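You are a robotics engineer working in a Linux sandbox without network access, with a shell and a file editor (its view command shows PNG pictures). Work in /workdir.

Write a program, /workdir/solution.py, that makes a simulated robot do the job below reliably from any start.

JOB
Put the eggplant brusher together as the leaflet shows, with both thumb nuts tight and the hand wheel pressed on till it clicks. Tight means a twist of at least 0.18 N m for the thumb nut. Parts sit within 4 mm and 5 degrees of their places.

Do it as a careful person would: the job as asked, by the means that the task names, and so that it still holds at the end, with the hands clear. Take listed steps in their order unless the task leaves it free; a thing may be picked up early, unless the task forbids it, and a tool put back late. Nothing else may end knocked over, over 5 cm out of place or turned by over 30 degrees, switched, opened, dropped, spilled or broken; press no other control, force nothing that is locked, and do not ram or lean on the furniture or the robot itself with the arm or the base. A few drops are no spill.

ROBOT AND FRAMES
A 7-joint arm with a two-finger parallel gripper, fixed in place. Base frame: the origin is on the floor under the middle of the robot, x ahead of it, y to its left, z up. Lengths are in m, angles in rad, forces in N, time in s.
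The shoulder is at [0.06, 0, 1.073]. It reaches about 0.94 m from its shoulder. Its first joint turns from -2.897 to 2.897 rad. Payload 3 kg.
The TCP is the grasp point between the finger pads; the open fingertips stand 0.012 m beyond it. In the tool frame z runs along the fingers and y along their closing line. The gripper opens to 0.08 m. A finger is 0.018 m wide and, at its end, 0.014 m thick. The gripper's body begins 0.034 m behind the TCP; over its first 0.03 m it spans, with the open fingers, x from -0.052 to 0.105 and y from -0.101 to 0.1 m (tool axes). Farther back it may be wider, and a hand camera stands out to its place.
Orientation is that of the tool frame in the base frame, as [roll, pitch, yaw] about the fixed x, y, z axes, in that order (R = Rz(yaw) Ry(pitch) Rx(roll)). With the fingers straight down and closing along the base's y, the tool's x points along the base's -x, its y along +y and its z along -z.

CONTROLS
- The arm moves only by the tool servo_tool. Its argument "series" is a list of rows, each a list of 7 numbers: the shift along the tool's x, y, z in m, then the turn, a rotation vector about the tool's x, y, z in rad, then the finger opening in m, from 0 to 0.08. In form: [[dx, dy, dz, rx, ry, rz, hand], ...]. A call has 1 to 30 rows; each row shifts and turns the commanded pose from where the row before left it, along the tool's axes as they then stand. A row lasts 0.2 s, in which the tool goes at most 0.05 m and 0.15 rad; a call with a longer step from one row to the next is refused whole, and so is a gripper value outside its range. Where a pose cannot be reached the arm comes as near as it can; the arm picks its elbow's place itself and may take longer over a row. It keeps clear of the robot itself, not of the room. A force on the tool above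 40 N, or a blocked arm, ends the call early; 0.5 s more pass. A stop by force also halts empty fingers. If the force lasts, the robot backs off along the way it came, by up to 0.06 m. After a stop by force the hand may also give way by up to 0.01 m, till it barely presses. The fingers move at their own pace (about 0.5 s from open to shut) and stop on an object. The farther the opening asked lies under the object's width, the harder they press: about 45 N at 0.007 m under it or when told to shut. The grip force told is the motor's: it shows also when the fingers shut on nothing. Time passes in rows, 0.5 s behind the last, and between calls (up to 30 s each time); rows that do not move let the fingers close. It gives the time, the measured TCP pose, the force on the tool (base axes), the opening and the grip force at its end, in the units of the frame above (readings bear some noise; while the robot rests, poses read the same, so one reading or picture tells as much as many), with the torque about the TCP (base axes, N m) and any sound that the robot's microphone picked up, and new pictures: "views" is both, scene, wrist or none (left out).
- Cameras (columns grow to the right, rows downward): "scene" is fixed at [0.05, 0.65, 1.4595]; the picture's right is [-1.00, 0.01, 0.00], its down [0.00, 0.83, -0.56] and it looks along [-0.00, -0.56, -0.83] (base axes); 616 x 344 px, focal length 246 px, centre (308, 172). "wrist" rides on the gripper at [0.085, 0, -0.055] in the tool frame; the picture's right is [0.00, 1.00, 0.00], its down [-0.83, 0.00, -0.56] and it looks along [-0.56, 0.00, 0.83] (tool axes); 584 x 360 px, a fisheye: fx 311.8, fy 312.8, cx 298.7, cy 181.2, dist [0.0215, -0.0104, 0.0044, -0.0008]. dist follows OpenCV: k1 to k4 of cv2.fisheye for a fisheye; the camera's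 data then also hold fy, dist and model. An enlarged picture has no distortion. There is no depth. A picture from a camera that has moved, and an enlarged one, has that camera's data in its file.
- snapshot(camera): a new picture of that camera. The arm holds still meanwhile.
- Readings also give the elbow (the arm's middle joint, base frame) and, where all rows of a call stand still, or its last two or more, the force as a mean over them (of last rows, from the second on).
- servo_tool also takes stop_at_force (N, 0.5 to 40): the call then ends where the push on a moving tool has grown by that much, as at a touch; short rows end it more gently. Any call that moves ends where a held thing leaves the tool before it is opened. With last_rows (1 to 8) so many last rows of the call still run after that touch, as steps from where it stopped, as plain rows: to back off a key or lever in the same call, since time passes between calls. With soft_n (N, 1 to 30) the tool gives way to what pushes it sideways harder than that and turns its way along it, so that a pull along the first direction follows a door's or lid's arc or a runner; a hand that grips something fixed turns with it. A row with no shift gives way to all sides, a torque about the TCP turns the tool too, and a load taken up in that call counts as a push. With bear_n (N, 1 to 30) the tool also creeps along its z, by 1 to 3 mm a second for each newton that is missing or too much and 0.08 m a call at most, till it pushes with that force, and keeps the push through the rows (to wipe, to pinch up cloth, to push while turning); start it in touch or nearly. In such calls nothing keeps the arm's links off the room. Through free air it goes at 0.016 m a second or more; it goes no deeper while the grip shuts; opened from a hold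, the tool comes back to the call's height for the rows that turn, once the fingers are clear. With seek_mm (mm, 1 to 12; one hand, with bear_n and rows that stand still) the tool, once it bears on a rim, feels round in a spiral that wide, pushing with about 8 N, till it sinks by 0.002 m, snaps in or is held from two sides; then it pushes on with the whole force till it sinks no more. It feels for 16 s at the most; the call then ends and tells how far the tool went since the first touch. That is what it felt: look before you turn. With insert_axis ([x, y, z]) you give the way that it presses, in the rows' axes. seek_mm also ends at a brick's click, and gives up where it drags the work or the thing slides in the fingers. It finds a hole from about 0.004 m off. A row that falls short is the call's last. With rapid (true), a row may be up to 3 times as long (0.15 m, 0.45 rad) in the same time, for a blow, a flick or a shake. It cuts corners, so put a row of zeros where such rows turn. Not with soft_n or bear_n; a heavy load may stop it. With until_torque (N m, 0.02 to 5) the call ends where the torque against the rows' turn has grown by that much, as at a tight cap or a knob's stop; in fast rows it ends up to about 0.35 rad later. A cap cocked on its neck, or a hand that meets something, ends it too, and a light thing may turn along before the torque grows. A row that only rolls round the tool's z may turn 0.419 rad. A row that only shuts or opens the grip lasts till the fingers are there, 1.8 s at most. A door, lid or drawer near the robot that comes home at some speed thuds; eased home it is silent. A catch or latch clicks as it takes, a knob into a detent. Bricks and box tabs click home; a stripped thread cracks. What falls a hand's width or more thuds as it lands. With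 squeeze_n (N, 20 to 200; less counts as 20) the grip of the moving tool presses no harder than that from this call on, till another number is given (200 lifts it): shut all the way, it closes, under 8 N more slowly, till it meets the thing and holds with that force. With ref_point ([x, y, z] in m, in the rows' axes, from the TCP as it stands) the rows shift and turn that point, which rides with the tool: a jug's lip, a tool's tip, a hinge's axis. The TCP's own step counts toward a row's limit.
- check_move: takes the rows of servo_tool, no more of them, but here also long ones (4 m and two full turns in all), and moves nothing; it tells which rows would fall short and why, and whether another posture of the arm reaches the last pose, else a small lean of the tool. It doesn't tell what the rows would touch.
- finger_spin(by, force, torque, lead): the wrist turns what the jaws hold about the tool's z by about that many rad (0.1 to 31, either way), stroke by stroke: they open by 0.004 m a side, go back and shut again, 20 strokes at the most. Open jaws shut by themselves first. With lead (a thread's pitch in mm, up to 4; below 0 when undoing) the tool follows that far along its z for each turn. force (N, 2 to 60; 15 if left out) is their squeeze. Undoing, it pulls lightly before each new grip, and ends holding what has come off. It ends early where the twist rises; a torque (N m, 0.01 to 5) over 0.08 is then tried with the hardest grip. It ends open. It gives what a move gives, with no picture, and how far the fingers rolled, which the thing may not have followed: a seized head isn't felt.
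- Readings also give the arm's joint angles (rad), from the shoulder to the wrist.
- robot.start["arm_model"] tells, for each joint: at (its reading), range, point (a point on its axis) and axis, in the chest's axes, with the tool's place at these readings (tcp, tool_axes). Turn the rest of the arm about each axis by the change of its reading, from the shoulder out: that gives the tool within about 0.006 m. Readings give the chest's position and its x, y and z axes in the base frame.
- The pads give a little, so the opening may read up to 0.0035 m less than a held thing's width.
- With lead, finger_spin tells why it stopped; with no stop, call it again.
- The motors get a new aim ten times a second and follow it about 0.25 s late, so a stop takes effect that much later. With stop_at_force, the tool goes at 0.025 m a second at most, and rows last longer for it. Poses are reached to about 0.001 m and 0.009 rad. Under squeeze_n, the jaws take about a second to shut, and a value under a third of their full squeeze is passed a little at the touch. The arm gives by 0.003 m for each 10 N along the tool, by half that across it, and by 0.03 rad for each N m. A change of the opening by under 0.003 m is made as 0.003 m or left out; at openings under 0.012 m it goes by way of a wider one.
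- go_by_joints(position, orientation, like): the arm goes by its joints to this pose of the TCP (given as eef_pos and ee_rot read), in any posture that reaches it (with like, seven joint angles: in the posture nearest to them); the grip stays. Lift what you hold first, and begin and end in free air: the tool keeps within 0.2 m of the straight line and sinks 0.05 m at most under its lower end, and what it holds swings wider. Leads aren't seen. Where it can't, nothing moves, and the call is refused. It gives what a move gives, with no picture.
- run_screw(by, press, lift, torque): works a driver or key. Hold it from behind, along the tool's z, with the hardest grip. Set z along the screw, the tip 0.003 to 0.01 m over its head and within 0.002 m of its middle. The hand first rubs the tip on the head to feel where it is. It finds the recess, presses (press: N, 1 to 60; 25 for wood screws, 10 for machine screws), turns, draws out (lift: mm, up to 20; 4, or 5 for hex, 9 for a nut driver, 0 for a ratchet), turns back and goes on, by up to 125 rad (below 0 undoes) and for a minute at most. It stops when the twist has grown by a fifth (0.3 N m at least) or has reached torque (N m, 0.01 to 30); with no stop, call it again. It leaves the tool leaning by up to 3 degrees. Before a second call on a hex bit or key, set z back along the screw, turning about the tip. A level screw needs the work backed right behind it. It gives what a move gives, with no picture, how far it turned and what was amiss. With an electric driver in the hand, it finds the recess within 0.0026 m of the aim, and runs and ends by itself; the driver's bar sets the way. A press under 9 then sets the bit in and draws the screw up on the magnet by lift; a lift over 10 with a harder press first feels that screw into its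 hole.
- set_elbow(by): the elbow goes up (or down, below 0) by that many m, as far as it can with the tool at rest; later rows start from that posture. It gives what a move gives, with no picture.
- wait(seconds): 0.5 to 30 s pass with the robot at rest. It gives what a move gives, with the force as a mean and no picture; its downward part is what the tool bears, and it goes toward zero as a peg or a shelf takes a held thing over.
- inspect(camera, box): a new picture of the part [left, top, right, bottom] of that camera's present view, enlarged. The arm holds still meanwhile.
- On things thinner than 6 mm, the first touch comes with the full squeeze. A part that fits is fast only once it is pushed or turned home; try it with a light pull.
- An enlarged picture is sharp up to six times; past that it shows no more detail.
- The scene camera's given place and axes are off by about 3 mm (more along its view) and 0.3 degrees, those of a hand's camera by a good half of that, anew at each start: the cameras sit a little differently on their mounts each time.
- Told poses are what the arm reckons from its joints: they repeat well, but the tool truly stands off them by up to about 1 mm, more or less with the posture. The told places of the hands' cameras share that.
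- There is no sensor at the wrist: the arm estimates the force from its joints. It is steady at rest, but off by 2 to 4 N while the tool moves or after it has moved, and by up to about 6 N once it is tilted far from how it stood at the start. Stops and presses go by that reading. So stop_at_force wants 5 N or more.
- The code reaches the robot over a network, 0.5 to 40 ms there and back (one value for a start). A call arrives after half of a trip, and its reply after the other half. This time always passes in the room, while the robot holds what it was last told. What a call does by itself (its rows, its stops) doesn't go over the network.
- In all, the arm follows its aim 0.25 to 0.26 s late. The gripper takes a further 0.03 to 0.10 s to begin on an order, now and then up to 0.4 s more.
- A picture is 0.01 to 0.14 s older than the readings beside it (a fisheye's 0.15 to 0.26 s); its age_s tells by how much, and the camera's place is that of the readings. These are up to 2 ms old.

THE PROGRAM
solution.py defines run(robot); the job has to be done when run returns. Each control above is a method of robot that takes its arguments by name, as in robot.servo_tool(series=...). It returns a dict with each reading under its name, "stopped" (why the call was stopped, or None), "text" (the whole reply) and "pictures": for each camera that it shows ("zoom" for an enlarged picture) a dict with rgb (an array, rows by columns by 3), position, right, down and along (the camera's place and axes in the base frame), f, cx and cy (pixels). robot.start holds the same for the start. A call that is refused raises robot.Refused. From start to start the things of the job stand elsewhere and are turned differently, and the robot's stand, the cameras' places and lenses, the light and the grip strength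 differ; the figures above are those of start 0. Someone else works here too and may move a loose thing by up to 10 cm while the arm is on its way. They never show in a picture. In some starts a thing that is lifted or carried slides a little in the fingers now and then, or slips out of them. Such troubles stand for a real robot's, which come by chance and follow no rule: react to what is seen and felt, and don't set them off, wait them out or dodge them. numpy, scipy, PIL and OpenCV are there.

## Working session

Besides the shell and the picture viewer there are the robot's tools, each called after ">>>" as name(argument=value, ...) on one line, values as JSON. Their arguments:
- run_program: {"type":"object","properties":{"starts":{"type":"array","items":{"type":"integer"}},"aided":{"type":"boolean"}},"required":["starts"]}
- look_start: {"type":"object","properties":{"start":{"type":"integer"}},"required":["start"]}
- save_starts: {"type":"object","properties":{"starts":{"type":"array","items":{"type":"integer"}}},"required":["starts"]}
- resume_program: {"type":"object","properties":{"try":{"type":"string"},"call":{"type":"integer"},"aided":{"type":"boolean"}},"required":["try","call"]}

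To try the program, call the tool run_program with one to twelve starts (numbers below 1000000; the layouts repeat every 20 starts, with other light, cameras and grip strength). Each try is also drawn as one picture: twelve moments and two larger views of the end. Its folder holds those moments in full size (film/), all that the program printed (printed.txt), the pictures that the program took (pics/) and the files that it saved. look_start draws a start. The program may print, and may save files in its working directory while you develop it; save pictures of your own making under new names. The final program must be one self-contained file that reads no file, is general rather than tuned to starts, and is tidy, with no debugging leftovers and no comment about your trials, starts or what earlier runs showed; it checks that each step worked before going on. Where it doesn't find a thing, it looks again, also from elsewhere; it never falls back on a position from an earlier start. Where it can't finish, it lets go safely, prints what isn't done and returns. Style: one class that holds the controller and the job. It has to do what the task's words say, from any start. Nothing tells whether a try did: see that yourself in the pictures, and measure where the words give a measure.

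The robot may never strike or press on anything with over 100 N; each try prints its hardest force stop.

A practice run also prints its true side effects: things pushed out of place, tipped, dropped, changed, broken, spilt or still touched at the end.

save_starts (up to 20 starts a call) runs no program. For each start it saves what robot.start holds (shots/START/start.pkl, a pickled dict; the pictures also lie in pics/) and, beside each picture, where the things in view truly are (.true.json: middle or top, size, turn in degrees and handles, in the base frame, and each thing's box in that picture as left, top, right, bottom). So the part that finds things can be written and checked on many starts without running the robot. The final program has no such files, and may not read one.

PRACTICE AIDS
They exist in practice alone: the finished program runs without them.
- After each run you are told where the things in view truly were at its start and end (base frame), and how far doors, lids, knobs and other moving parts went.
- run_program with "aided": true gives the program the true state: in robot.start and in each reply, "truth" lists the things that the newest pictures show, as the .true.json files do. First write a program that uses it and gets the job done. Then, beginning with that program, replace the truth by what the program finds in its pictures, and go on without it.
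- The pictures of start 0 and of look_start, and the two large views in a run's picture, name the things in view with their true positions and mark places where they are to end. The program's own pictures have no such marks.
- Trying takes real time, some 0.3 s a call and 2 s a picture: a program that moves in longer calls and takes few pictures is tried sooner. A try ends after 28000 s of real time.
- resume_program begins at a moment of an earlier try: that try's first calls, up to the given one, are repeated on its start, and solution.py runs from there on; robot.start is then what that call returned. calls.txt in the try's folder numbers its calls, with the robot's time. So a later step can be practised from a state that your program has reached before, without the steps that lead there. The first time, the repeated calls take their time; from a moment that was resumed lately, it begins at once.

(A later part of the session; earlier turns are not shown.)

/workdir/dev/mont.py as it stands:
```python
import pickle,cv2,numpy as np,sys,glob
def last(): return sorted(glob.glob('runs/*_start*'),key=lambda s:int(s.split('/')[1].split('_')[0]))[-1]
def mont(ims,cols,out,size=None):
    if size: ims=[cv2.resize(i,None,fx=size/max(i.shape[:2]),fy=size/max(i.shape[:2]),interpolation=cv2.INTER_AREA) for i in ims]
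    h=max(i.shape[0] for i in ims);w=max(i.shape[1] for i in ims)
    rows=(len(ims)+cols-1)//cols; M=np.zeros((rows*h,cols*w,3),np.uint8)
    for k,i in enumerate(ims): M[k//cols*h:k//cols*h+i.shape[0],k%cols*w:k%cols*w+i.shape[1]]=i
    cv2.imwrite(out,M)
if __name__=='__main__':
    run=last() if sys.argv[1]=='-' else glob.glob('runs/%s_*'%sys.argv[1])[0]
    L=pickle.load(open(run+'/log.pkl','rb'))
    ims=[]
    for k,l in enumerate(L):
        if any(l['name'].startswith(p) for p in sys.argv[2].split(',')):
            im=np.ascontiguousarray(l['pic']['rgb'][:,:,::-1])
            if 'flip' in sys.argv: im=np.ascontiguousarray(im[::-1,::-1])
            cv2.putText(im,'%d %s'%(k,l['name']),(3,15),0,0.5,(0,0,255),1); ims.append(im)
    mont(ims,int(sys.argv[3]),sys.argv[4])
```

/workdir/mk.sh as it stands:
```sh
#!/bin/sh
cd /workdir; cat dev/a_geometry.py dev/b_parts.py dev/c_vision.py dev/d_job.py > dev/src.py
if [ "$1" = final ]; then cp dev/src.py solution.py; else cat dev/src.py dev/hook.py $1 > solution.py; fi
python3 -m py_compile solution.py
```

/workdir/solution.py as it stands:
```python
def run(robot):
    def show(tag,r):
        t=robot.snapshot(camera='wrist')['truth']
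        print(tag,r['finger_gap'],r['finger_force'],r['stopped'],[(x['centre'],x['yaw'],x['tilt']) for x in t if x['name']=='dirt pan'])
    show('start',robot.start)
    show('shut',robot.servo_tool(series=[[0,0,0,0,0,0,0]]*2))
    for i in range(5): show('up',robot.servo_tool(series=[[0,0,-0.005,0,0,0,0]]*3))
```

```bash
cd /workdir && sed -n 1,420p dev/d_job.py
```

```text
# ---------------------------------------------------------------- the controller and the job

USUAL_BENCH = 0.74  # only where the search begins; the height is then measured
TRAVEL = 0.15  # the hand and its load cross the bench this high
ELBOW_BEND = 0.66  # the elbow never stretches straighter than this
FOUND = 0.52  # the score from which a fit counts as the thing
LOOSE = (8, 8, 6, 15, 15, 10)  # spreads of a fit: mm along, degrees about x, y, z
LEVEL = (8, 8, 0.5, 0.1, 0.1, 5)
KNOWN = (2, 2, 1, 2, 2, 2)


class Setback(Exception):
    """A step went wrong in a way that a new look and another try may mend."""


class Assembler:
    def __init__(self, robot):
        self.robot = robot
        self.state = robot.start
        self.aim = self.tool
        self.opening = min(self.state["finger_gap"], 0.08)
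        self.arm = robot.start["arm_model"]
        self.chest = np.array(robot.start["chest position"])
        self.shoulder = self.chest + self.arm["point"][1]
        self.lens = robot.start["pictures"]["wrist"]
        axes = np.array([self.lens["right"], self.lens["down"], self.lens["along"]]).T
        self.camera = inv(self.tool) @ pose(self.lens["position"], turn(turn_vector(axes)))
        self.mount = np.eye(4)
        self.gains = None
        self.bench = USUAL_BENCH
        self.outline = None
        self.things = [Bag(name=name, kind=PARTS[name], T=None, seat=None, home=None, failures=0) for name in KIT]
        self.frame, self.guard, self.board = self.things[:3]
        self.leaflet = Bag(name="leaflet", kind=LEAFLET, T=None)
        self.fixtures = []
        self.held = None
        self.hold = None

    # ------------------------------------------------------------ moving the arm

    @property
    def tool(self):
        return pose(self.state["eef_pos"], Rotation.from_euler("xyz", self.state["ee_rot"]).as_matrix())

    def call(self, control, **arguments):
        self.state = getattr(self.robot, control)(**arguments)
        if self.held and self.state["finger_gap"] < self.hold.gap - max(0.004, 0.2 * self.hold.gap):
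            self.aim = self.tool
            self.lose_hold()
        return self.state["stopped"]

    def lose_hold(self):
        thing, self.held = self.held, None
        thing.T = None
        raise Setback(f"the {thing.name} slipped out of the fingers")

    def glide(self, target, step=0.04, **options):
        """Moves the tool straight to a pose; tells whether it got there without a stop."""
        start = self.aim
        way, swing = target[:3, 3] - start[:3, 3], turn_vector(start[:3, :3].T @ target[:3, :3])
        count = int(max(norm(way) / step, norm(swing) / 0.13)) + 1
        for first in range(0, count, 30):
            rows = []
            for i in range(first, min(first + 30, count)):
                share = (i + 1) / count
                change = inv(self.aim) @ pose(start[:3, 3] + share * way, start[:3, :3] @ turn(share * swing))
                row = np.round(np.r_[change[:3, 3], turn_vector(change[:3, :3])], 4)
                self.aim = self.aim @ pose(row[:3], turn(row[3:]))
                rows.append(row.tolist() + [self.opening])
            stopped = self.call("servo_tool", series=rows, **options)
            if stopped and "row's line" in stopped:
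                share = (self.tool[:3, 3] - start[:3, 3]) @ way / max(way @ way, 1e-9)
                self.aim = pose(start[:3, 3] + share * way, start[:3, :3] @ turn(np.clip(share, 0, 1) * swing))
            elif stopped or "bear_n" in options:
                self.aim = self.tool
            if stopped:
                return False
        return True

    def move(self, target, **options):
        if not self.glide(target, **options):
            raise Setback("the hand was stopped on its way")
        if norm(self.tool[:3, 3] - target[:3, 3]) > 0.012:
            self.aim = self.tool
            raise Setback("the hand fell short of its aim")

    def creep(self, target):
        """A move close to things, which ends at a touch."""
        self.move(target, step=0.005, stop_at_force=9)

    def settle(self):
        """Lets the arm come to rest in free air; if it stands off its aim, the next move makes up for that."""
        self.call("wait", seconds=0.5)
        if norm(self.tool[:3, 3] - self.aim[:3, 3]) > 0.8 * MM:
            self.aim = pose(self.tool[:3, 3], self.aim[:3, :3])
        if norm(turn_vector(self.tool[:3, :3].T @ self.aim[:3, :3])) > 0.012:
            self.aim = pose(self.aim[:3, 3], self.tool[:3, :3])

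    def set_opening(self, opening):
        self.opening = float(np.clip(opening, 0, 0.08))
        self.call("servo_tool", series=[[0, 0, 0, 0, 0, 0, self.opening]] * 2)

    def raised(self, poses):
        """The poses lifted till the hand and its load are at the travelling height."""
        body = [(hand(0.08), np.eye(4))] + ([(self.held.kind.blocks, self.hold.T)] if self.held else [])
        lowest = (poses[..., 2, :3] @ block_corners(gather(body)).reshape(-1, 3).T).min(-1) + poses[..., 2, 3]
        return shifted(poses, np.maximum(self.bench + TRAVEL - lowest, 0)[..., None] * UP)

    def rise(self):
        above = self.raised(self.aim)
        if above[2, 3] > self.aim[2, 3] + 0.003:
            self.move(above)

    def travel(self, target):
        """Up, across by the joints, and down to a pose."""
        self.rise()
        above = self.raised(target)
        joints, _ = self.postures(above[None])
        try:
            stopped = self.call("go_by_joints", position=above[:3, 3].tolist(), like=joints[0].tolist(),
                                orientation=Rotation.from_matrix(above[:3, :3]).as_euler("xyz").tolist())
            self.aim = self.tool
        except self.robot.Refused:
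            stopped = not self.glide(above)
        if stopped:
            raise Setback("the arm was stopped on its way across")
        if above[2, 3] > target[2, 3] + 0.002:
            self.move(target)

    def kinematics(self, joints):
        """Tool poses for rows of joint angles, with the joints' axes and points."""
        T = np.tile(pose(self.chest), (len(joints), 1, 1))
        axes, points = [], []
        for i in range(7):
            axis, point = unit(np.array(self.arm["axis"][i])), np.array(self.arm["point"][i])
            axes.append(T[:, :3, :3] @ axis)
            points.append(T[:, :3, :3] @ point + T[:, :3, 3])
            step = np.tile(np.eye(4), (len(joints), 1, 1))
            step[:, :3, :3] = turn((joints[:, i, None] - self.arm["at"][i]) * axis)
            step[:, :3, 3] = point - step[:, :3, :3] @ point
            T = T @ step
        return T @ pose(self.arm["tcp"], np.array(self.arm["tool_axes"]).T), np.stack(axes, 1), np.stack(points, 1)

    def postures(self, poses):
        """Joint angles with the elbow up for some poses, and which of the poses they reach."""
        low, high = (np.array(self.arm["range"]) + (0.1, -0.1)).T
        low[3] = ELBOW_BEND
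        wrist = poses[:, :3, 3] - 0.2 * poses[:, :3, 2] - self.shoulder
        joints = np.tile([0.0, 0.3, 0.0, 1.8, 0.0, 1.0, 0.0], (len(poses), 1))
        joints[:, 0] = np.arctan2(wrist[:, 1], wrist[:, 0])
        middle = (low[6] + high[6]) / 2
        heading = np.arctan2(-poses[:, 0, 1], poses[:, 1, 1])
        joints[:, 6] = (joints[:, 0] - heading - middle + np.pi) % (2 * np.pi) - np.pi + middle
        for _ in range(30):
            T, axes, points = self.kinematics(joints)
            error = np.c_[poses[:, :3, 3] - T[:, :3, 3], 0.3 * turn_vector(poses[:, :3, :3] @ T[:, :3, :3].swapaxes(1, 2))]
            J = np.concatenate([np.cross(axes, T[:, None, :3, 3] - points), 0.3 * axes], 2)
            pull = J @ error[..., None]
            stuck = (joints <= low) & (pull[..., 0] < 0) | (joints >= high) & (pull[..., 0] > 0)
            damping = np.array([1, 1, 100, 1, 1, 1, 1]) * 1e-4 + stuck
            step = np.linalg.solve(J @ J.swapaxes(1, 2) + damping[:, None] * np.eye(7), pull)[..., 0]
            joints = np.clip(joints + step / np.maximum(np.abs(step).max(1, keepdims=True) / 0.4, 1), low, high)
        return joints, (norm(error, axis=1) < MM) & (points[:, 5, 2] > self.bench + 0.17)

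    def reaches(self, *paths):
        """For stacks of poses of equal length: where all of them can be reached."""
        return self.postures(np.concatenate(paths))[1].reshape(len(paths), -1).all(0)

    # ------------------------------------------------------------ what stands where

    def others(self, *but):
        """The things whose places are known, with the seated ones where the frame now has them."""
        for thing in self.things:
            if thing.seat and self.frame.T is not None:
                thing.T = self.frame.T @ thing.home
        return [t for t in self.things + self.fixtures + [self.leaflet]
                if t.T is not None and t is not self.held and not any(t is b for b in but)]

    def obstacles(self, near, *but):
        """The bench and the blocks within the hand's sweep of a point."""
        around = gather([(blocks([(-2000, 2000, -2000, 2000, -100, 0)]), pose(self.bench * UP))]
                        + [(t.kind.blocks, t.T) for t in self.others(*but)])
        close = norm(around.centres - near, axis=1) - norm(around.halves, axis=1) < 0.25
        return Bag(centres=around.centres[close], halves=around.halves[close], axes=around.axes[close])

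    def picture(self, point, half):
        """An enlarged picture from where the hand is, reaching about half a width round a point."""
        self.settle()
        x, y, z = apply(inv(self.tool @ self.camera), point)
        pixel = self.lens["f"] * np.arctan2(np.hypot(x, y), z) * unit(np.array([x, y])) + (self.lens["cx"], self.lens["cy"])
        size = np.array(self.lens["rgb"].shape[1::-1])
        side = np.clip(self.lens["f"] * np.arctan2(half, norm([x, y, z])), 25, size[1] / 2)
        pixel = np.clip(pixel, side, size - side)
        reply = self.robot.inspect(camera="wrist", box=[int(v) for v in np.r_[pixel - side, pixel + side]])
        picture = reply["pictures"]["zoom"]
        if self.gains is None:
            self.gains = white_balance(picture["rgb"])
        if self.gains is None:
            return None
        view = make_view(picture, self.gains, self.mount, gather([(blocks(fingers(self.state["finger_gap"])), self.tool)]))
        self.mark_field(view)
        return view

    def mark_field(self, view):
        """Marks the part of a view where loose things can be: the bench before the leaflet."""
        if self.outline is not None:
            pixels = np.stack(np.meshgrid(np.arange(0, view.shape[1], 4), np.arange(0, view.shape[0], 4)), -1)
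            field = self.on_bench(on_level(view, pixels, self.bench + 0.01), -0.01)
            view.field = cv2.resize(np.uint8(field), view.shape[::-1]) > 0
        if self.leaflet.T is not None:
            view.field &= ~paint(view.shape, outlines(view, LEAFLET, self.leaflet.T))

    def on_bench(self, points, margin):
        sides = unit(np.roll(self.outline, -1, 0) - self.outline)
        inward = np.c_[-sides[:, 1], sides[:, 0]]
        return (points[..., :2] @ inward.T - (self.outline * inward).sum(1)).min(-1) > margin

    def viewpoints(self, points, distance, elevation, count, but=(), start=0):
        """Tool poses that see some points well and from different sides; start turns the first one (degrees)."""
        centre = points.mean(0)
        outward = np.degrees(np.arctan2(*(centre - self.shoulder)[1::-1]))
        options = np.array(list(product(range(-180, 180, 15), (0, 9, -9, 18, -18))), float)
        poses = []
        for heading, steeper in options:
            R = angles(z=outward + heading) @ angles(y=min(elevation + steeper, 88) + 90) @ angles(z=90)
            poses.append(pose(centre - distance * R[:, 2], R @ angles(x=-5)) @ inv(self.camera))
        poses = np.array(poses)
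        around = self.obstacles(centre + 0.1 * UP, *but)
        fine = self.reaches(poses, self.raised(poses)) & (clearance(poses, hand(0.08), around) > 0.025)
        if not fine.any():
            return []
        options, poses = options[fine], poses[fine]
        hidden = [behind_blocks(around, points, (T @ self.camera)[:3, 3]).mean() for T in poses]
        cost = 150 * np.array(hidden) + np.abs(options[:, 1])
        apart = np.abs((options[:, 0] - start + 180) % 360 - 180)
        chosen = [np.argmin(cost + 0.2 * apart)]
        while len(chosen) < count:
            apart = np.abs((options[:, :1] - options[chosen, 0] + 180) % 360 - 180).min(1)
            chosen.append(np.argmin(cost + np.maximum(100 - apart, 0) + 0.1 * np.abs(options[:, 0])))
        return poses[sorted(set(chosen), key=lambda i: options[i, 0])]

    def look(self, points, half, distance, elevation, count=1, **choice):
        points = np.atleast_2d(points)
        views = []
        for T in self.viewpoints(points, distance, elevation, count, **choice):
            self.travel(T)
            views.append(self.picture(points.mean(0), half))
        return [v for v in views if v]

    def remeasure(self, thing, views, spread):
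        others = self.others(thing)
        maps = [shrink(v, thing.kind, others, thing.T[2, 3] - 0.02 * (thing.kind.axis == 0)) for v in views]
        return measure(views, maps, thing.kind, thing.T, others, spread)

    def search(self, thing, views, near=None, heights=np.arange(0, 0.021, 0.004)):
        """Looks for a thing in the views; it is then known, or not."""
        flat = thing.name in ("frame", "board", "packet")
        find = detect(views, thing.kind, self.others(thing), self.bench, LEVEL if flat else LOOSE,
                      (0,) if flat else heights, near)
        thing.T = find.T if find and find.score > FOUND else None
        return thing.T is not None

    def update(self, views, *but):
        """Checks the loose things that the views show; one that is not where it was is searched for."""
        gone = []
        for thing in self.things:
            if thing.T is None or thing.seat or any(thing is b for b in but):
                continue
            centre = apply(thing.T, thing.kind.middle)
            if not any(in_picture(v, project(v, centre), -thing.kind.size / 4 * pixels_per_m(v, centre)) for v in views):
                continue
            fit = self.remeasure(thing, views, (2, 2, 0.3, 0.1, 0.1, 1) if thing in (self.frame, self.board) else KNOWN)
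            if fit.denied:
                self.debug_note('denied %s %s' % (thing.name, {k: round(float(v), 2) for k, v in vars(fit).items() if k != 'T'}))
                gone.append(thing)
            elif fit.seen > 0.4 and fit.score > FOUND:
                thing.T = fit.T
        for thing in gone:
            thing.T = None
        return gone

    def find_frame(self):
        """Wide looks round the robot, till the frame shows."""
        facing = np.degrees(np.arctan2(*(self.tool[:3, 3] - self.shoulder)[1::-1]))
        for swing in (0, 40, -40, 80, -80, 120, -120):
            point = (self.shoulder + angles(z=facing + swing) @ (0.62, 0, 0)) * (1, 1, 0) + self.bench * UP
            views = self.look(point, 0.42, 0.62, 68)
            find = detect(views, self.frame.kind, [], self.bench, (20, 20, 20, 0.1, 0.1, 10))
            if find and find.score > FOUND and find.seen > 0.3:
                self.frame.T = find.T
                return views
        raise Setback("the frame is not in sight")

    def calibrate(self):
        """Measures the frame, the bench's height and the camera's mount together, from views all round and a touch."""
        kind = self.frame.kind
        views = self.look(apply(self.frame.T, kind.corners), 0.16, 0.36, 61, 4, but=[self.frame])
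        find = detect(views, kind, [], self.frame.T[2, 3], (10, 10, 10, 0.1, 0.1, 10), np.arange(-0.06, 0.061, 0.006))
        if not find or find.score < FOUND:
            self.frame.T = None
            raise Setback("the frame is not where it was")
        T = find.T
        for touched in (False, True):
            self.mount = np.eye(4)
            for view in views:
                view.T = view.told
            T, quality = fit_edges(views, kind, T, T, (5, 5, 0.01 if touched else 5, 0.01, 0.01, 2), [],
                                   (6, 4, 3, 2, 1.5, 1, 0.7, 0.5, 0.5), self.mount)
            self.frame.T, self.bench = T, T[2, 3]
            if quality < 0.5:
                raise Setback("the views of the frame disagree")
            if not touched:
                T = shifted(T, self.touch_wall() * UP)

    def touch_wall(self):
        """Feels for the top of a wall of the frame; how far above the seen place it is."""
        spots = np.array([self.frame.T @ drawn(x, y, 86, angles(z=z) @ DOWN)
                          for x, y, z in product((87, -87), (-52, 44), (0, 180))])
        spots = spots[self.reaches(spots, self.raised(spots))]
        spot = min(spots, key=lambda T: norm(T[:3, 3] - self.shoulder))
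        self.set_opening(0)
        self.travel(shifted(spot, 0.04 * UP))
        self.creep(shifted(spot, 0.007 * UP))
        touched = not self.glide(shifted(spot, -0.01 * UP), step=0.001, stop_at_force=6)
        above = self.tool[2, 3] - spot[2, 3]
        self.rise()
        self.set_opening(0.08)
        if not touched:
            raise Setback("the frame's wall was not felt")
        return above

    def survey(self, wanted=(), wider=False):
        """Overviews of the bench; finds whatever is not known, with more views while something wanted is missing."""
        self.set_opening(0.08)
        if self.frame.T is None:
            self.find_frame()
        centre = self.frame.T[:3, 3] * (1, 1, 0) + self.bench * UP
        out = unit((centre - self.shoulder) * (1, 1, 0))
        rounds = [[(-0.08, -0.2, 0), (-0.08, 0, 0), (-0.08, 0.22, 0)],
                  [(-0.05, -0.12, 90), (-0.05, 0.14, -90)],
                  [(-0.22, -0.3, 0), (-0.22, 0.35, 0), (0.05, -0.38, 0), (0.05, 0.42, 0)]]
        views = []
        for stops in rounds:
            for ahead, left, side in stops:
                views += self.look(centre + ahead * out + left * np.cross(UP, out), 0.25, 0.5, 74, start=side)
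            self.chart(views)
            self.update(views)
            for thing in self.things:
                if thing.T is None and not thing.seat:
                    if self.search(thing, views, heights=np.arange(0, 0.1 if thing.failures else 0.021, 0.004)):
                        self.take_note(thing, views)
            if all(t.T is not None for t in [self.frame, *wanted]):
                return views
        raise Setback("not found: " + ", ".join(t.name for t in [self.frame, *wanted] if t.T is None))

    def chart(self, views):
        """Adds what the views show of the bench top to its outline."""
        outline = bench_outline(views, self.bench)
        self.outline = outline if self.outline is None else cv2.convexHull(np.vstack([self.outline, outline]))[:, 0]
        for view in views:
            self.mark_field(view)

    def take_note(self, thing, views):
        """What a newly found thing tells about its surroundings."""
        if thing is self.board:
            if self.guard.T is not None and apply(inv(thing.T), self.guard.T[:3, 3])[1] < 0:
                thing.T = thing.T @ pose(R=angles(z=180))
            back = thing.T[:3, 1] * np.sign(thing.T[:3, 1] @ (thing.T[:3, 3] - self.shoulder))
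            edge = find_leaflet(views, self.frame.T[:3, 3], back)
            if edge is not None:
                self.leaflet.T = edge @ pose(R=angles(x=-30))
            for view in views:
                self.mark_field(view)
        elif thing.name == "short brush" and not self.fixtures:
            brushes = [t for t in self.things if t.name.endswith("brush") and t.T is not None]
            centre = np.mean([t.T[:3, 3] for t in brushes], 0) * (1, 1, 0) + self.bench * UP
            yaw = np.degrees(np.arctan2(thing.T[1, 0], thing.T[0, 0]))
            self.fixtures.append(Bag(name="roller rest", kind=ROLLER_REST, T=pose(centre, angles(z=yaw))))

    def locate(self, thing):
        """Measures a thing and its neighbours from two sides."""
        if thing.T is None:
            self.survey([thing])
        centre, kind = apply(thing.T, thing.kind.middle), thing.kind
        self.set_opening(0.08)
        views = self.look(apply(thing.T, kind.corners), kind.size / 2 + 0.06, 0.3, 61, 2, but=[thing], start=50)
        if self.update(views, thing):
            self.survey()
            raise Setback("something near has been moved")
        low = apply(thing.T, kind.corners)[:, 2].min() - self.bench
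        if not self.search(thing, views, centre, np.arange(max(low - 0.03, 0), low + 0.02, 0.002)):
            raise Setback(f"the {thing.name} is not where it was")
        level = levelled(kind, thing.T)
        if attitude_gap(kind, level, thing.T) < 3:
            thing.T = level
            thing.T = self.remeasure(thing, views, (2, 2, 1, 0.1, 0.1, 2)).T
        return views

    # ------------------------------------------------------------ choosing grips

    def room(self, poses, openings, around, ways=(np.zeros(3),)):
        """The hand's clearance at poses, backed off from them along its fingers, and shifted by other ways."""
        result = np.zeros(len(poses))
        for opening in np.unique(openings):
            some = poses[openings == opening]
            path = [shifted(some, -back * some[:, :3, 2]) for back in (0.012, 0.025)] + [shifted(some, w) for w in ways]
            result[openings == opening] = clearance(np.concatenate(path), hand(opening), around).reshape(len(path), -1).min(0)
        return result

    def plan(self, thing, goals, entry, extra=0.0, at=None):
        """The best grip that takes a thing and sets it at one of the goals, which it enters from goal + entry."""
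        kind, at = thing.kind, thing.T if at is None else at
        picks, puts = at @ kind.grips, goals[:, None] @ kind.grips
        cost = kind.costs + 0.6 * lean(picks) + 0.8 * lean(puts) + np.reshape(extra, (-1, 1))
        goal_index, grip_index = np.nonzero((lean(picks) < 62) & (lean(puts) < 62))
        order = np.argsort(cost[goal_index, grip_index], kind="stable")
        here = gather([(self.obstacles(at[:3, 3], thing), np.eye(4)), (kind.blocks, at)])
        margins = np.array([0.006, 0.004, 0.0025])
        pick_cost, pick_margin = np.full(len(picks), np.nan), np.zeros(len(picks))
```

```bash
cd /workdir && sed -n '421,$p' dev/d_job.py; cat dev/hook.py
```

```text
        best = None
        for first in range(0, len(order), 300):
            g, i = goal_index[order[first:first + 300]], grip_index[order[first:first + 300]]
            if best and best.cost <= cost[g[0], i[0]]:
                break
            new = np.unique(i[np.isnan(pick_cost[i])])
            if len(new):
                tight = np.array([crowding(self.room(picks[new], kind.widths[new] + 2 * m, here), 0.0007) for m in margins])
                pick_cost[new], pick_margin[new] = tight.min(0), margins[tight.argmin(0)]
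                new = new[np.isfinite(pick_cost[new])]
            if len(new):
                pick_cost[new[~self.reaches(picks[new], self.raised(picks[new]))]] = np.inf
            total = cost[g, i] + pick_cost[i]
            g, i, total = (v[total < (best.cost if best else np.inf)] for v in (g, i, total))
            if not len(g):
                continue
            there = self.obstacles(goals[g, :3, 3].mean(0), thing) if np.ptp(goals[g, :3, 3], axis=0).max() < 0.02 \
                else gather([(self.obstacles(p, thing), np.eye(4)) for p in np.unique(goals[g, :3, 3], axis=0)[:1]] + [(t.kind.blocks, t.T) for t in self.others(thing)])
            releases = np.array([0.004, 0.0018])
            tight = np.array([crowding(self.room(puts[g, i], kind.widths[i] + 2 * m, there, (0 * entry, entry)), -0.0008)
                              for m in releases]) * 0.5 + [[0], [3]]
            total = total + tight.min(0)
            fine = np.isfinite(total)
            if fine.any():
                ends = puts[g, i][fine]
                fine[fine] = self.reaches(ends, shifted(ends, entry), self.raised(ends))
            if fine.any():
                k = np.argmin(np.where(fine, total, np.inf))
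                if not best or total[k] < best.cost:
                    best = Bag(cost=total[k], grip=kind.grips[i[k]], width=kind.widths[i[k]], goal=g[k],
                               margin=pick_margin[i[k]], release=releases[tight[:, k].argmin()])
        return best

    def plan_seat(self, thing, seat):
        goals = self.frame.T @ seat.poses
        return self.plan(thing, goals, self.frame.T[:3, :3] @ seat.way * -(seat.depth + 0.008), 6 * (1 - goals[:, 2, 2]))

    # ------------------------------------------------------------ handling parts

    def pick(self, thing, plan):
        """Looks once more from just above, grips the thing and lifts it."""
        def backed(T):
            return shifted(T, -0.025 * T[:3, 2])

        self.set_opening(plan.width + 2 * plan.margin)
        self.travel(shifted(backed(thing.T @ plan.grip), 0.04 * UP))
        thing.T = self.still_there(thing).T
        grasp = thing.T @ plan.grip
        self.creep(backed(grasp))
        self.creep(grasp)
        self.still_there(thing)
        self.set_opening(0)
        gap = self.state["finger_gap"]
        if not plan.width - 0.0045 < gap < plan.width + 0.003:
            self.set_opening(plan.width + 2 * plan.margin)
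            raise Setback(f"the fingers missed the {thing.name}")
        miss = apply(inv(self.tool), grasp[:3, 3]) * (1, 0, 1)
        self.held, self.hold = thing, Bag(T=shifted(inv(plan.grip), miss), gap=gap, plan=plan)
        self.move(shifted(self.aim, 0.03 * UP), step=0.005, stop_at_force=15)
        self.rise()
        self.check_hold()

    def still_there(self, thing):
        view = self.picture(apply(thing.T, thing.kind.middle), thing.kind.size / 2 + 0.02)
        fit = self.remeasure(thing, [view], (1, 1, 0.3, 0.2, 0.2, 0.7))
        self.debug_there(view, thing, fit)
        if fit.denied or norm(fit.T[:3, 3] - thing.T[:3, 3]) > 0.003:
            raise Setback(f"the {thing.name} has been moved")
        return fit

    def check_hold(self):
        """Sees how the held thing sits in the fingers now."""
        thing, kind = self.held, self.held.kind
        view = self.picture(apply(self.tool @ self.hold.T, kind.middle), kind.size / 2 + 0.015)
        T = self.tool @ self.hold.T
        loose, quality = fit_edges([view], kind, T, self.tool, (4, 0.5, 4, 1, 8, 1), [])
        firm, firm_quality = fit_edges([view], kind, T, self.tool, (0.3, 0.3, 0.3, 0.4, 0.5, 0.4), [], (1.5, 1, 0.6))
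        self.debug_hold(view, T, loose, quality, firm, firm_quality)
        if max(quality, firm_quality) < 0.3:
            self.lose_hold()
        self.hold.T = inv(self.tool) @ (loose if quality > firm_quality + 0.1 else firm)

    def sight_frame(self, point, half):
        """Measures the frame from where the hand now is, past what it holds."""
        view = self.picture(point, half)
        view.near = gather([(view.near, np.eye(4))] + ([(self.held.kind.blocks, self.tool @ self.hold.T)] if self.held else []))
        fit = self.remeasure(self.frame, [view], (2, 2, 0.3, 0.05, 0.05, 0.7))
        self.debug_frame(view, fit)
        if fit.quality < 0.35:
            raise Setback("the frame is not where it was")
        self.frame.T = fit.T

    def let_go(self):
        thing, plan = self.held, self.hold.plan
        thing.T, self.held = self.tool @ self.hold.T, None
        self.set_opening(plan.width + 2 * plan.release)
        self.move(shifted(self.aim, -0.025 * self.aim[:3, 2]), step=0.005)
        self.rise()

    def insert(self, seat):
        """Brings the held thing over its seat and feeds it in; how far it stays short."""
        home = seat.poses[self.hold.plan.goal]

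        def tool_at(out):
            return self.frame.T @ shifted(home, -out * seat.way) @ inv(self.hold.T)

        def short():
            return (home[:3, 3] - (inv(self.frame.T) @ self.tool @ self.hold.T)[:3, 3]) @ seat.way

        start = seat.depth + 0.008
        self.travel(self.raised(tool_at(start)))
        self.sight_frame(apply(self.frame.T, (0, 0, 0.05)), 0.15)
        self.move(shifted(tool_at(start), 0.05 * UP))
        self.sight_frame(apply(self.frame.T, home[:3, 3] * (0.7, 0.5, 0) + 0.06 * UP), 0.11)
        self.creep(tool_at(start))
        self.check_hold()
        self.creep(tool_at(start - 0.004))
        self.glide(tool_at(-0.003), step=0.002, stop_at_force=7)
        self.debug_note('insert short %.1f force %s' % (short() * 1000, self.state['force']))
        return short()

    def tighten(self, thing, seat):
        self.held = None
        for i in range(5):
            self.call("finger_spin", by=31, lead=1.0, torque=0.3)
            self.debug_note('z %.1f gap %.1f tq %s' % ((inv(self.frame.T) @ self.tool)[2, 3] * 1000, self.state['finger_gap'] * 1000, self.state['ft_torque']))
            if self.state['stopped']:
                break
        self.aim = self.tool
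        self.opening = 0.04
        self.set_opening(0.04)
        self.rise()

    def press_on(self, thing, seat):
        way = self.frame.T[:3, :3] @ seat.way
        for i in range(14):
            self.glide(shifted(self.aim, 0.002 * way))
            self.call("wait", seconds=0.5)
            self.debug_note('x %.1f f %.1f' % ((inv(self.frame.T) @ self.tool @ self.hold.T)[0, 3] * 1000, -way @ self.state['force']))

    def recover(self):
        self.aim = self.tool
        self.rise()

    def fit_part(self, seat):
        loose = [t for t in self.things if t.kind is seat.kind and not t.seat]
        if all(t.T is None for t in loose):
            self.survey(loose[:1])
        loose = [t for t in loose if t.T is not None]
        plans = [self.plan_seat(t, seat) if len(loose) > 1 else None for t in loose]
        thing = loose[int(np.argmin([p.cost if p else np.inf for p in plans]))]
        self.locate(thing)
        plan = self.plan_seat(thing, seat)
        self.pick(thing, plan)
        self.insert(seat)
        if thing.name == "nut":
            self.tighten(thing, seat)
        else:
            if thing.name == "wheel":
                self.press_on(thing, seat)
            self.let_go()
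        thing.seat, thing.home = seat, seat.poses[plan.goal]

    def assemble(self):
        wide = self.find_frame()
        self.calibrate()
        self.chart(wide)
        self.survey([t for t in self.things if t.name != "packet"])
        for seat in SEATS:
            for _ in range(3):
                try:
                    self.fit_part(seat)
                    break
                except Setback:
                    self.recover()


def levelled(kind, T):
    """The pose turned about the thing's middle into the nearest of the ways in which it lies flat."""
    if kind.axis is None:
        up = max(np.r_[T[:3, :3].T, -T[:3, :3].T], key=lambda v: v[2])
    else:
        axis = T[:3, kind.axis]
        up = axis * np.sign(axis[2]) if abs(axis[2]) > 0.7 else unit(UP - axis * axis[2])
    R = turn(unit(np.cross(up, UP)) * np.arccos(min(up[2], 1))) @ T[:3, :3]
    return pose(apply(T, kind.middle) - R @ kind.middle, R)


def crowding(room, least):
    """The cost of passing things this closely."""
    return np.where(room > least, np.maximum(0.004 - room, 0) * 8000, np.inf)


def run(robot):
    Assembler(robot).assemble()

# ======== development hook ========
import time as _time, pickle as _pickle, traceback as _tb, os as _os
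_LOG=open('log.txt','w'); _N=[0]; _T0=_time.process_time(); _VIEWS=[]; _TRUTH={}
_NAME={'frame':'brusher frame','guard':'splash guard','wheel':'hand wheel','pan':'dirt pan','keeper':'bearing keeper','nut':'thumb nut','board':'fittings board','packet':'seed packet'}
def _log(*a): print(*a,file=_LOG,flush=True)
def _fmt(T): return '[%s | %s]'%(' '.join('%.1f'%v for v in T[:3,3]*1000),' '.join('%.1f'%v for v in np.degrees(turn_vector(T[:3,:3]))))
def _draw(view,items,tag):
    im=np.ascontiguousarray(view.rgb[:,:,::-1]).copy()
    for kind,T,col in items:
        for u in project(view,apply(T,kind.points[visible_edges(view,kind,T,[])])): cv2.circle(im,(int(u[0]*16),int(u[1]*16)),14,col,-1,cv2.LINE_AA,4)
    _N[0]+=1; cv2.putText(im,'%d %s'%(_N[0],tag),(3,15),0,0.55,(0,0,255),2); cv2.imwrite('d%03d_%s.jpg'%(_N[0],tag.replace(' ','_')),im)
def _err(t):
    c=apply(t.T,t.kind.middle); tr=[x for x in _TRUTH.get(_NAME.get(t.name,t.name),[])]
    if not tr: return ''
    x=min(tr,key=lambda x:norm(c-x['centre'])); return 'err %s'%np.round((c-x['centre'])*1000,1)
class _Robot:
    def __init__(s,r): s.r=r; s.start=r.start; s.Refused=r.Refused; s.n=0
    def __getattr__(s,name):
        def f(**k):
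            s.n+=1
            try: rep=getattr(s.r,name)(**k)
            except s.r.Refused as e: _log('   #%d %s REFUSED %s'%(s.n,name,e)); raise
            if rep.get('truth'):
                d={}
                for t in rep['truth']:
                    if 'size' in t: d.setdefault(t['name'],[]).append(t)
                _TRUTH.update(d)
            if rep.get('stopped') and 'as much as was asked' not in rep['stopped']: _log('   #%d %s STOP %s'%(s.n,name,rep['stopped']))
            extra=[l for l in rep.get('text','').split('\n') if l.split(':')[0] not in('clock','eef_pos','ee_rot','force','ft_torque','finger_gap','finger_force','joint angles','elbow','chest position','chest axes',"joints allow a turn about the tool's z of",'stops so far','mean force','') and not l.startswith('stopped')]
            if extra and name not in('inspect','snapshot'): _log('   #%d %s: %s'%(s.n,name,' / '.join(extra)[:400]))
            return rep
        return f
def _wrap(name,after=None):
    old=getattr(Assembler,name)
    def new(self,*a,**k):
        t=_time.process_time(); n=self.robot.n
        try: r=old(self,*a,**k)
        except Setback as e:
            _log('%s #%d-%d SETBACK %s'%(name,n,self.robot.n,e)); raise
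        _log('%s #%d-%d %.1fs'%(name,n,self.robot.n,_time.process_time()-t),after(self,r,*a) if after else ''); return r
    setattr(Assembler,name,new)
def _after_locate(s,views,t,*a):
    for v in views: _draw(v,[(x.kind,x.T,(255,0,255) if x is t else (255,255,0)) for x in s.others() if x.name not in('leaflet','roller rest')],'loc '+t.name)
    return '%s tilt %.1f z %.1f %s'%(t.name,np.degrees(np.arccos(t.T[2,2])),(t.T[2,3]-s.bench)*1000,_err(t))
def _after_survey(s,views,*a):
    for v in views: _draw(v,[(x.kind,x.T,(255,0,255)) for x in s.others()],'survey')
    return ' '.join('%s:%s'%(t.name[:3],'?' if t.T is None else _err(t)[4:]) for t in s.things if not t.seat)
def _after_plan(s,p,t,*a):
    return t.name+(' none' if not p else ' cost %.0f lean %.0f at %s margin %.1f/%.1f'%(p.cost,lean(t.T@p.grip),np.round(p.grip[:3,3]*1000),p.margin*1000,p.release*1000))
for _n,_f in dict(find_frame=None,calibrate=lambda s,r:'bench %.4f mount %s %s'%(s.bench,_fmt(s.mount),_err(s.frame)),survey=_after_survey,locate=_after_locate,plan_seat=_after_plan,pick=None,insert=None,set_aside=None,drag=None,tighten=None,press_on=None,confirm=lambda s,r,*a:r,recover=None).items():
    if hasattr(Assembler,_n): _wrap(_n,_f)
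def _hold(s,view,T,loose,q,firm,qf):
    P=s.tool; _log('  hold gap %.1f loose %s q%.2f firm %s q%.2f'%(s.state['finger_gap']*1000,_fmt(inv(P)@loose@inv(T)@P),q,_fmt(inv(P)@firm@inv(T)@P),qf))
    _draw(view,[(s.held.kind,T,(0,255,0)),(s.held.kind,loose,(255,0,255))],'hold '+s.held.name)
def _frame(s,view,fit):
    _log('  frame %s q%.2f f%.2f seen %.2f'%(_fmt(inv(s.frame.T)@fit.T),fit.quality,fit.filled,fit.seen)); _draw(view,[(s.frame.kind,fit.T,(255,0,255))],'frame')
def _there(s,view,t,fit):
    _log('  there %s q%.2f f%.2f seen %.2f'%(_fmt(inv(t.T)@fit.T),fit.quality,fit.filled,fit.seen)); _draw(view,[(t.kind,fit.T,(255,0,255))],'there')
Assembler.debug_there=_there; Assembler.debug_hold=_hold; Assembler.debug_frame=_frame; Assembler.debug_note=lambda s,x:_log('  '+x)
_oldpic=Assembler.picture
def _pic(s,*a):
    v=_oldpic(s,*a)
    if v: _VIEWS.append(dict(n=s.robot.n,T=v.T,told=v.told,f=v.f,centre=v.centre,rgb=v.rgb,near=v.near,tool=s.tool,gains=s.gains,held=s.held and (s.held.name,s.hold.T),things=[(t.name,t.T) for t in s.others()],truth=dict(_TRUTH)))
    return v
Assembler.picture=_pic
def run(robot):
    a=Assembler(_Robot(robot))
    try: a.assemble()
    except Exception: _log(_tb.format_exc()); print(_tb.format_exc()[-300:])
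    finally:
        _log('calls',a.robot.n,'cpu %.0f'%(_time.process_time()-_T0))
        if KEEP: _pickle.dump(_VIEWS,open('views.pkl','wb'))
KEEP=True
```

```bash
cd /workdir && ./mk.sh && ls runs | tail -8 && cat dev/off.py dev/show.py
```

```text
011_start114
011_start115
011_start117
012_start19
013_start0
014_start0
015_start0
016_start0
import pickle,glob,sys,os; sys.path.insert(0,'/workdir/dev')
exec(''.join(open('/workdir/dev/%s.py'%n).read() for n in('a_geometry','b_parts','c_vision','d_job')))
from mont import mont
def views(run):
    out=[]
    for d in pickle.load(open(glob.glob('/workdir/runs/%s*'%run)[0]+'/views.pkl','rb')):
        t=d['told']; v=make_view(dict(rgb=d['rgb'],position=t[:3,3],right=t[:3,0],down=t[:3,1],along=t[:3,2],f=d['f'],cx=d['centre'][0]+.5,cy=d['centre'][1]+.5),d['gains'],inv(t)@d['T'],d['near']); v.d=d; out.append(v)
    return out
def things(v,*but): return [Bag(name=n,kind=PARTS.get(n) or (LEAFLET if n=='leaflet' else ROLLER_REST),T=T) for n,T in v.d['things'] if n not in but]
def fmt(T): return '[%s | %s]'%(' '.join('%.1f'%v for v in T[:3,3]*1000),' '.join('%.1f'%v for v in np.degrees(turn_vector(T[:3,:3]))))
def draw(view,items):
    im=np.ascontiguousarray(view.rgb[:,:,::-1]).copy()
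    for kind,T,col in items:
        for u in project(view,apply(T,kind.points[visible_edges(view,kind,T,[])])): cv2.circle(im,(int(u[0]*16),int(u[1]*16)),12,col,-1,cv2.LINE_AA,4)
    return im
import sys,glob,cv2; sys.path.insert(0,'/workdir/dev')
from mont import mont
# show.py run(e.g. 013_start19) first last cols size [tag]
d=glob.glob('/workdir/runs/%s*'%sys.argv[1])[0]; sel=sys.argv[2]
fs=sorted(glob.glob(d+'/d[0-9]*.jpg')); num=lambda f:int(f.split('/')[-1][1:4])
if sel[0].isdigit():
    want=[]
    for p in sel.split(','):
        a,*b=p.split('-'); want+=range(int(a),int((b or [a])[0])+1)
    fs=[f for f in fs if num(f) in want]
else: fs=[f for f in fs if sel in f]
mont([cv2.imread(f) for f in fs],int(sys.argv[3]),'/workdir/v/a.png',int(sys.argv[4])); print(len(fs))
```

>>> run_program(starts=[0], aided=true)

```text
start 0: the program ran to its end; ended at 587 s after 441 calls; force stops 0; side effects: none; picture: runs/017_start0/film.png
truly, at the start (base frame, m): brusher frame middle [0.619, 0.464, 0.791], turned -39.0 degrees; dirt pan middle [0.76, 0.333, 0.751], turned -47.0 degrees; drive brush middle [0.412, 0.652, 0.769], turned -38.0 degrees; short brush middle [0.456, 0.597, 0.769], turned -38.0 degrees; bearing keeper middle [0.379, 0.475, 0.75], turned -150.0 degrees; bearing keeper middle [0.446, 0.394, 0.758], turned 15.0 degrees; splash guard middle [0.579, 0.31, 0.79], turned -48.0 degrees; thumb nut middle [0.477, 0.246, 0.748], turned 149.0 degrees; thumb nut middle [0.543, 0.3, 0.756], turned -164.0 degrees; hand wheel middle [0.625, 0.207, 0.775], turned -138.0 degrees; fittings board middle [0.541, 0.306, 0.752], turned -48.0 degrees
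truly, at the end (base frame, m): brusher frame middle [0.604, 0.476, 0.791], turned -40.0 degrees; dirt pan middle [0.609, 0.473, 0.764], turned 140.0 degrees; drive brush middle [0.597, 0.445, 0.801], turned -130.0 degrees; short brush middle [0.623, 0.497, 0.801], turned 50.0 degrees; bearing keeper middle [0.379, 0.475, 0.75], turned -150.0 degrees; bearing keeper middle [0.446, 0.394, 0.758], turned 15.0 degrees; splash guard middle [0.579, 0.31, 0.79], turned -48.0 degrees; thumb nut middle [0.477, 0.246, 0.748], turned 149.0 degrees; thumb nut middle [0.543, 0.3, 0.756], turned -164.0 degrees; hand wheel middle [0.675, 0.379, 0.801], turned -130.0 degrees; fittings board middle [0.541, 0.306, 0.752], turned -48.0 degrees
truly, parts that move: brown mailer right inner wall turns from 90 (shut) to 0 (open) degrees: -0 at the start, -0 to -0 on the way, -0 at the end; brown mailer right wall top turns from 90 (shut) to 0 (open) degrees: -0 at the start, -0 to -0 on the way, -0 at the end; brown mailer right back ear turns from 90 (shut) to 0 (open) degrees: 0 at the start, 0 to 0 on the way, 0 at the end
elf,*a,**k)
           ~~~^^^^^^^^^^^^^
  File "solution.py", line 1120, in plan_seat
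    goals = self.frame.T @ seat.poses
            ~~~~~~~~~~~~~^~~~~~~~~~~~
ValueError: matmul: Input operand 0 does not have enough dimensions (has 0, gufunc core with signature (n?,k),(k,m?)->(n?,m?) requires 1)
```

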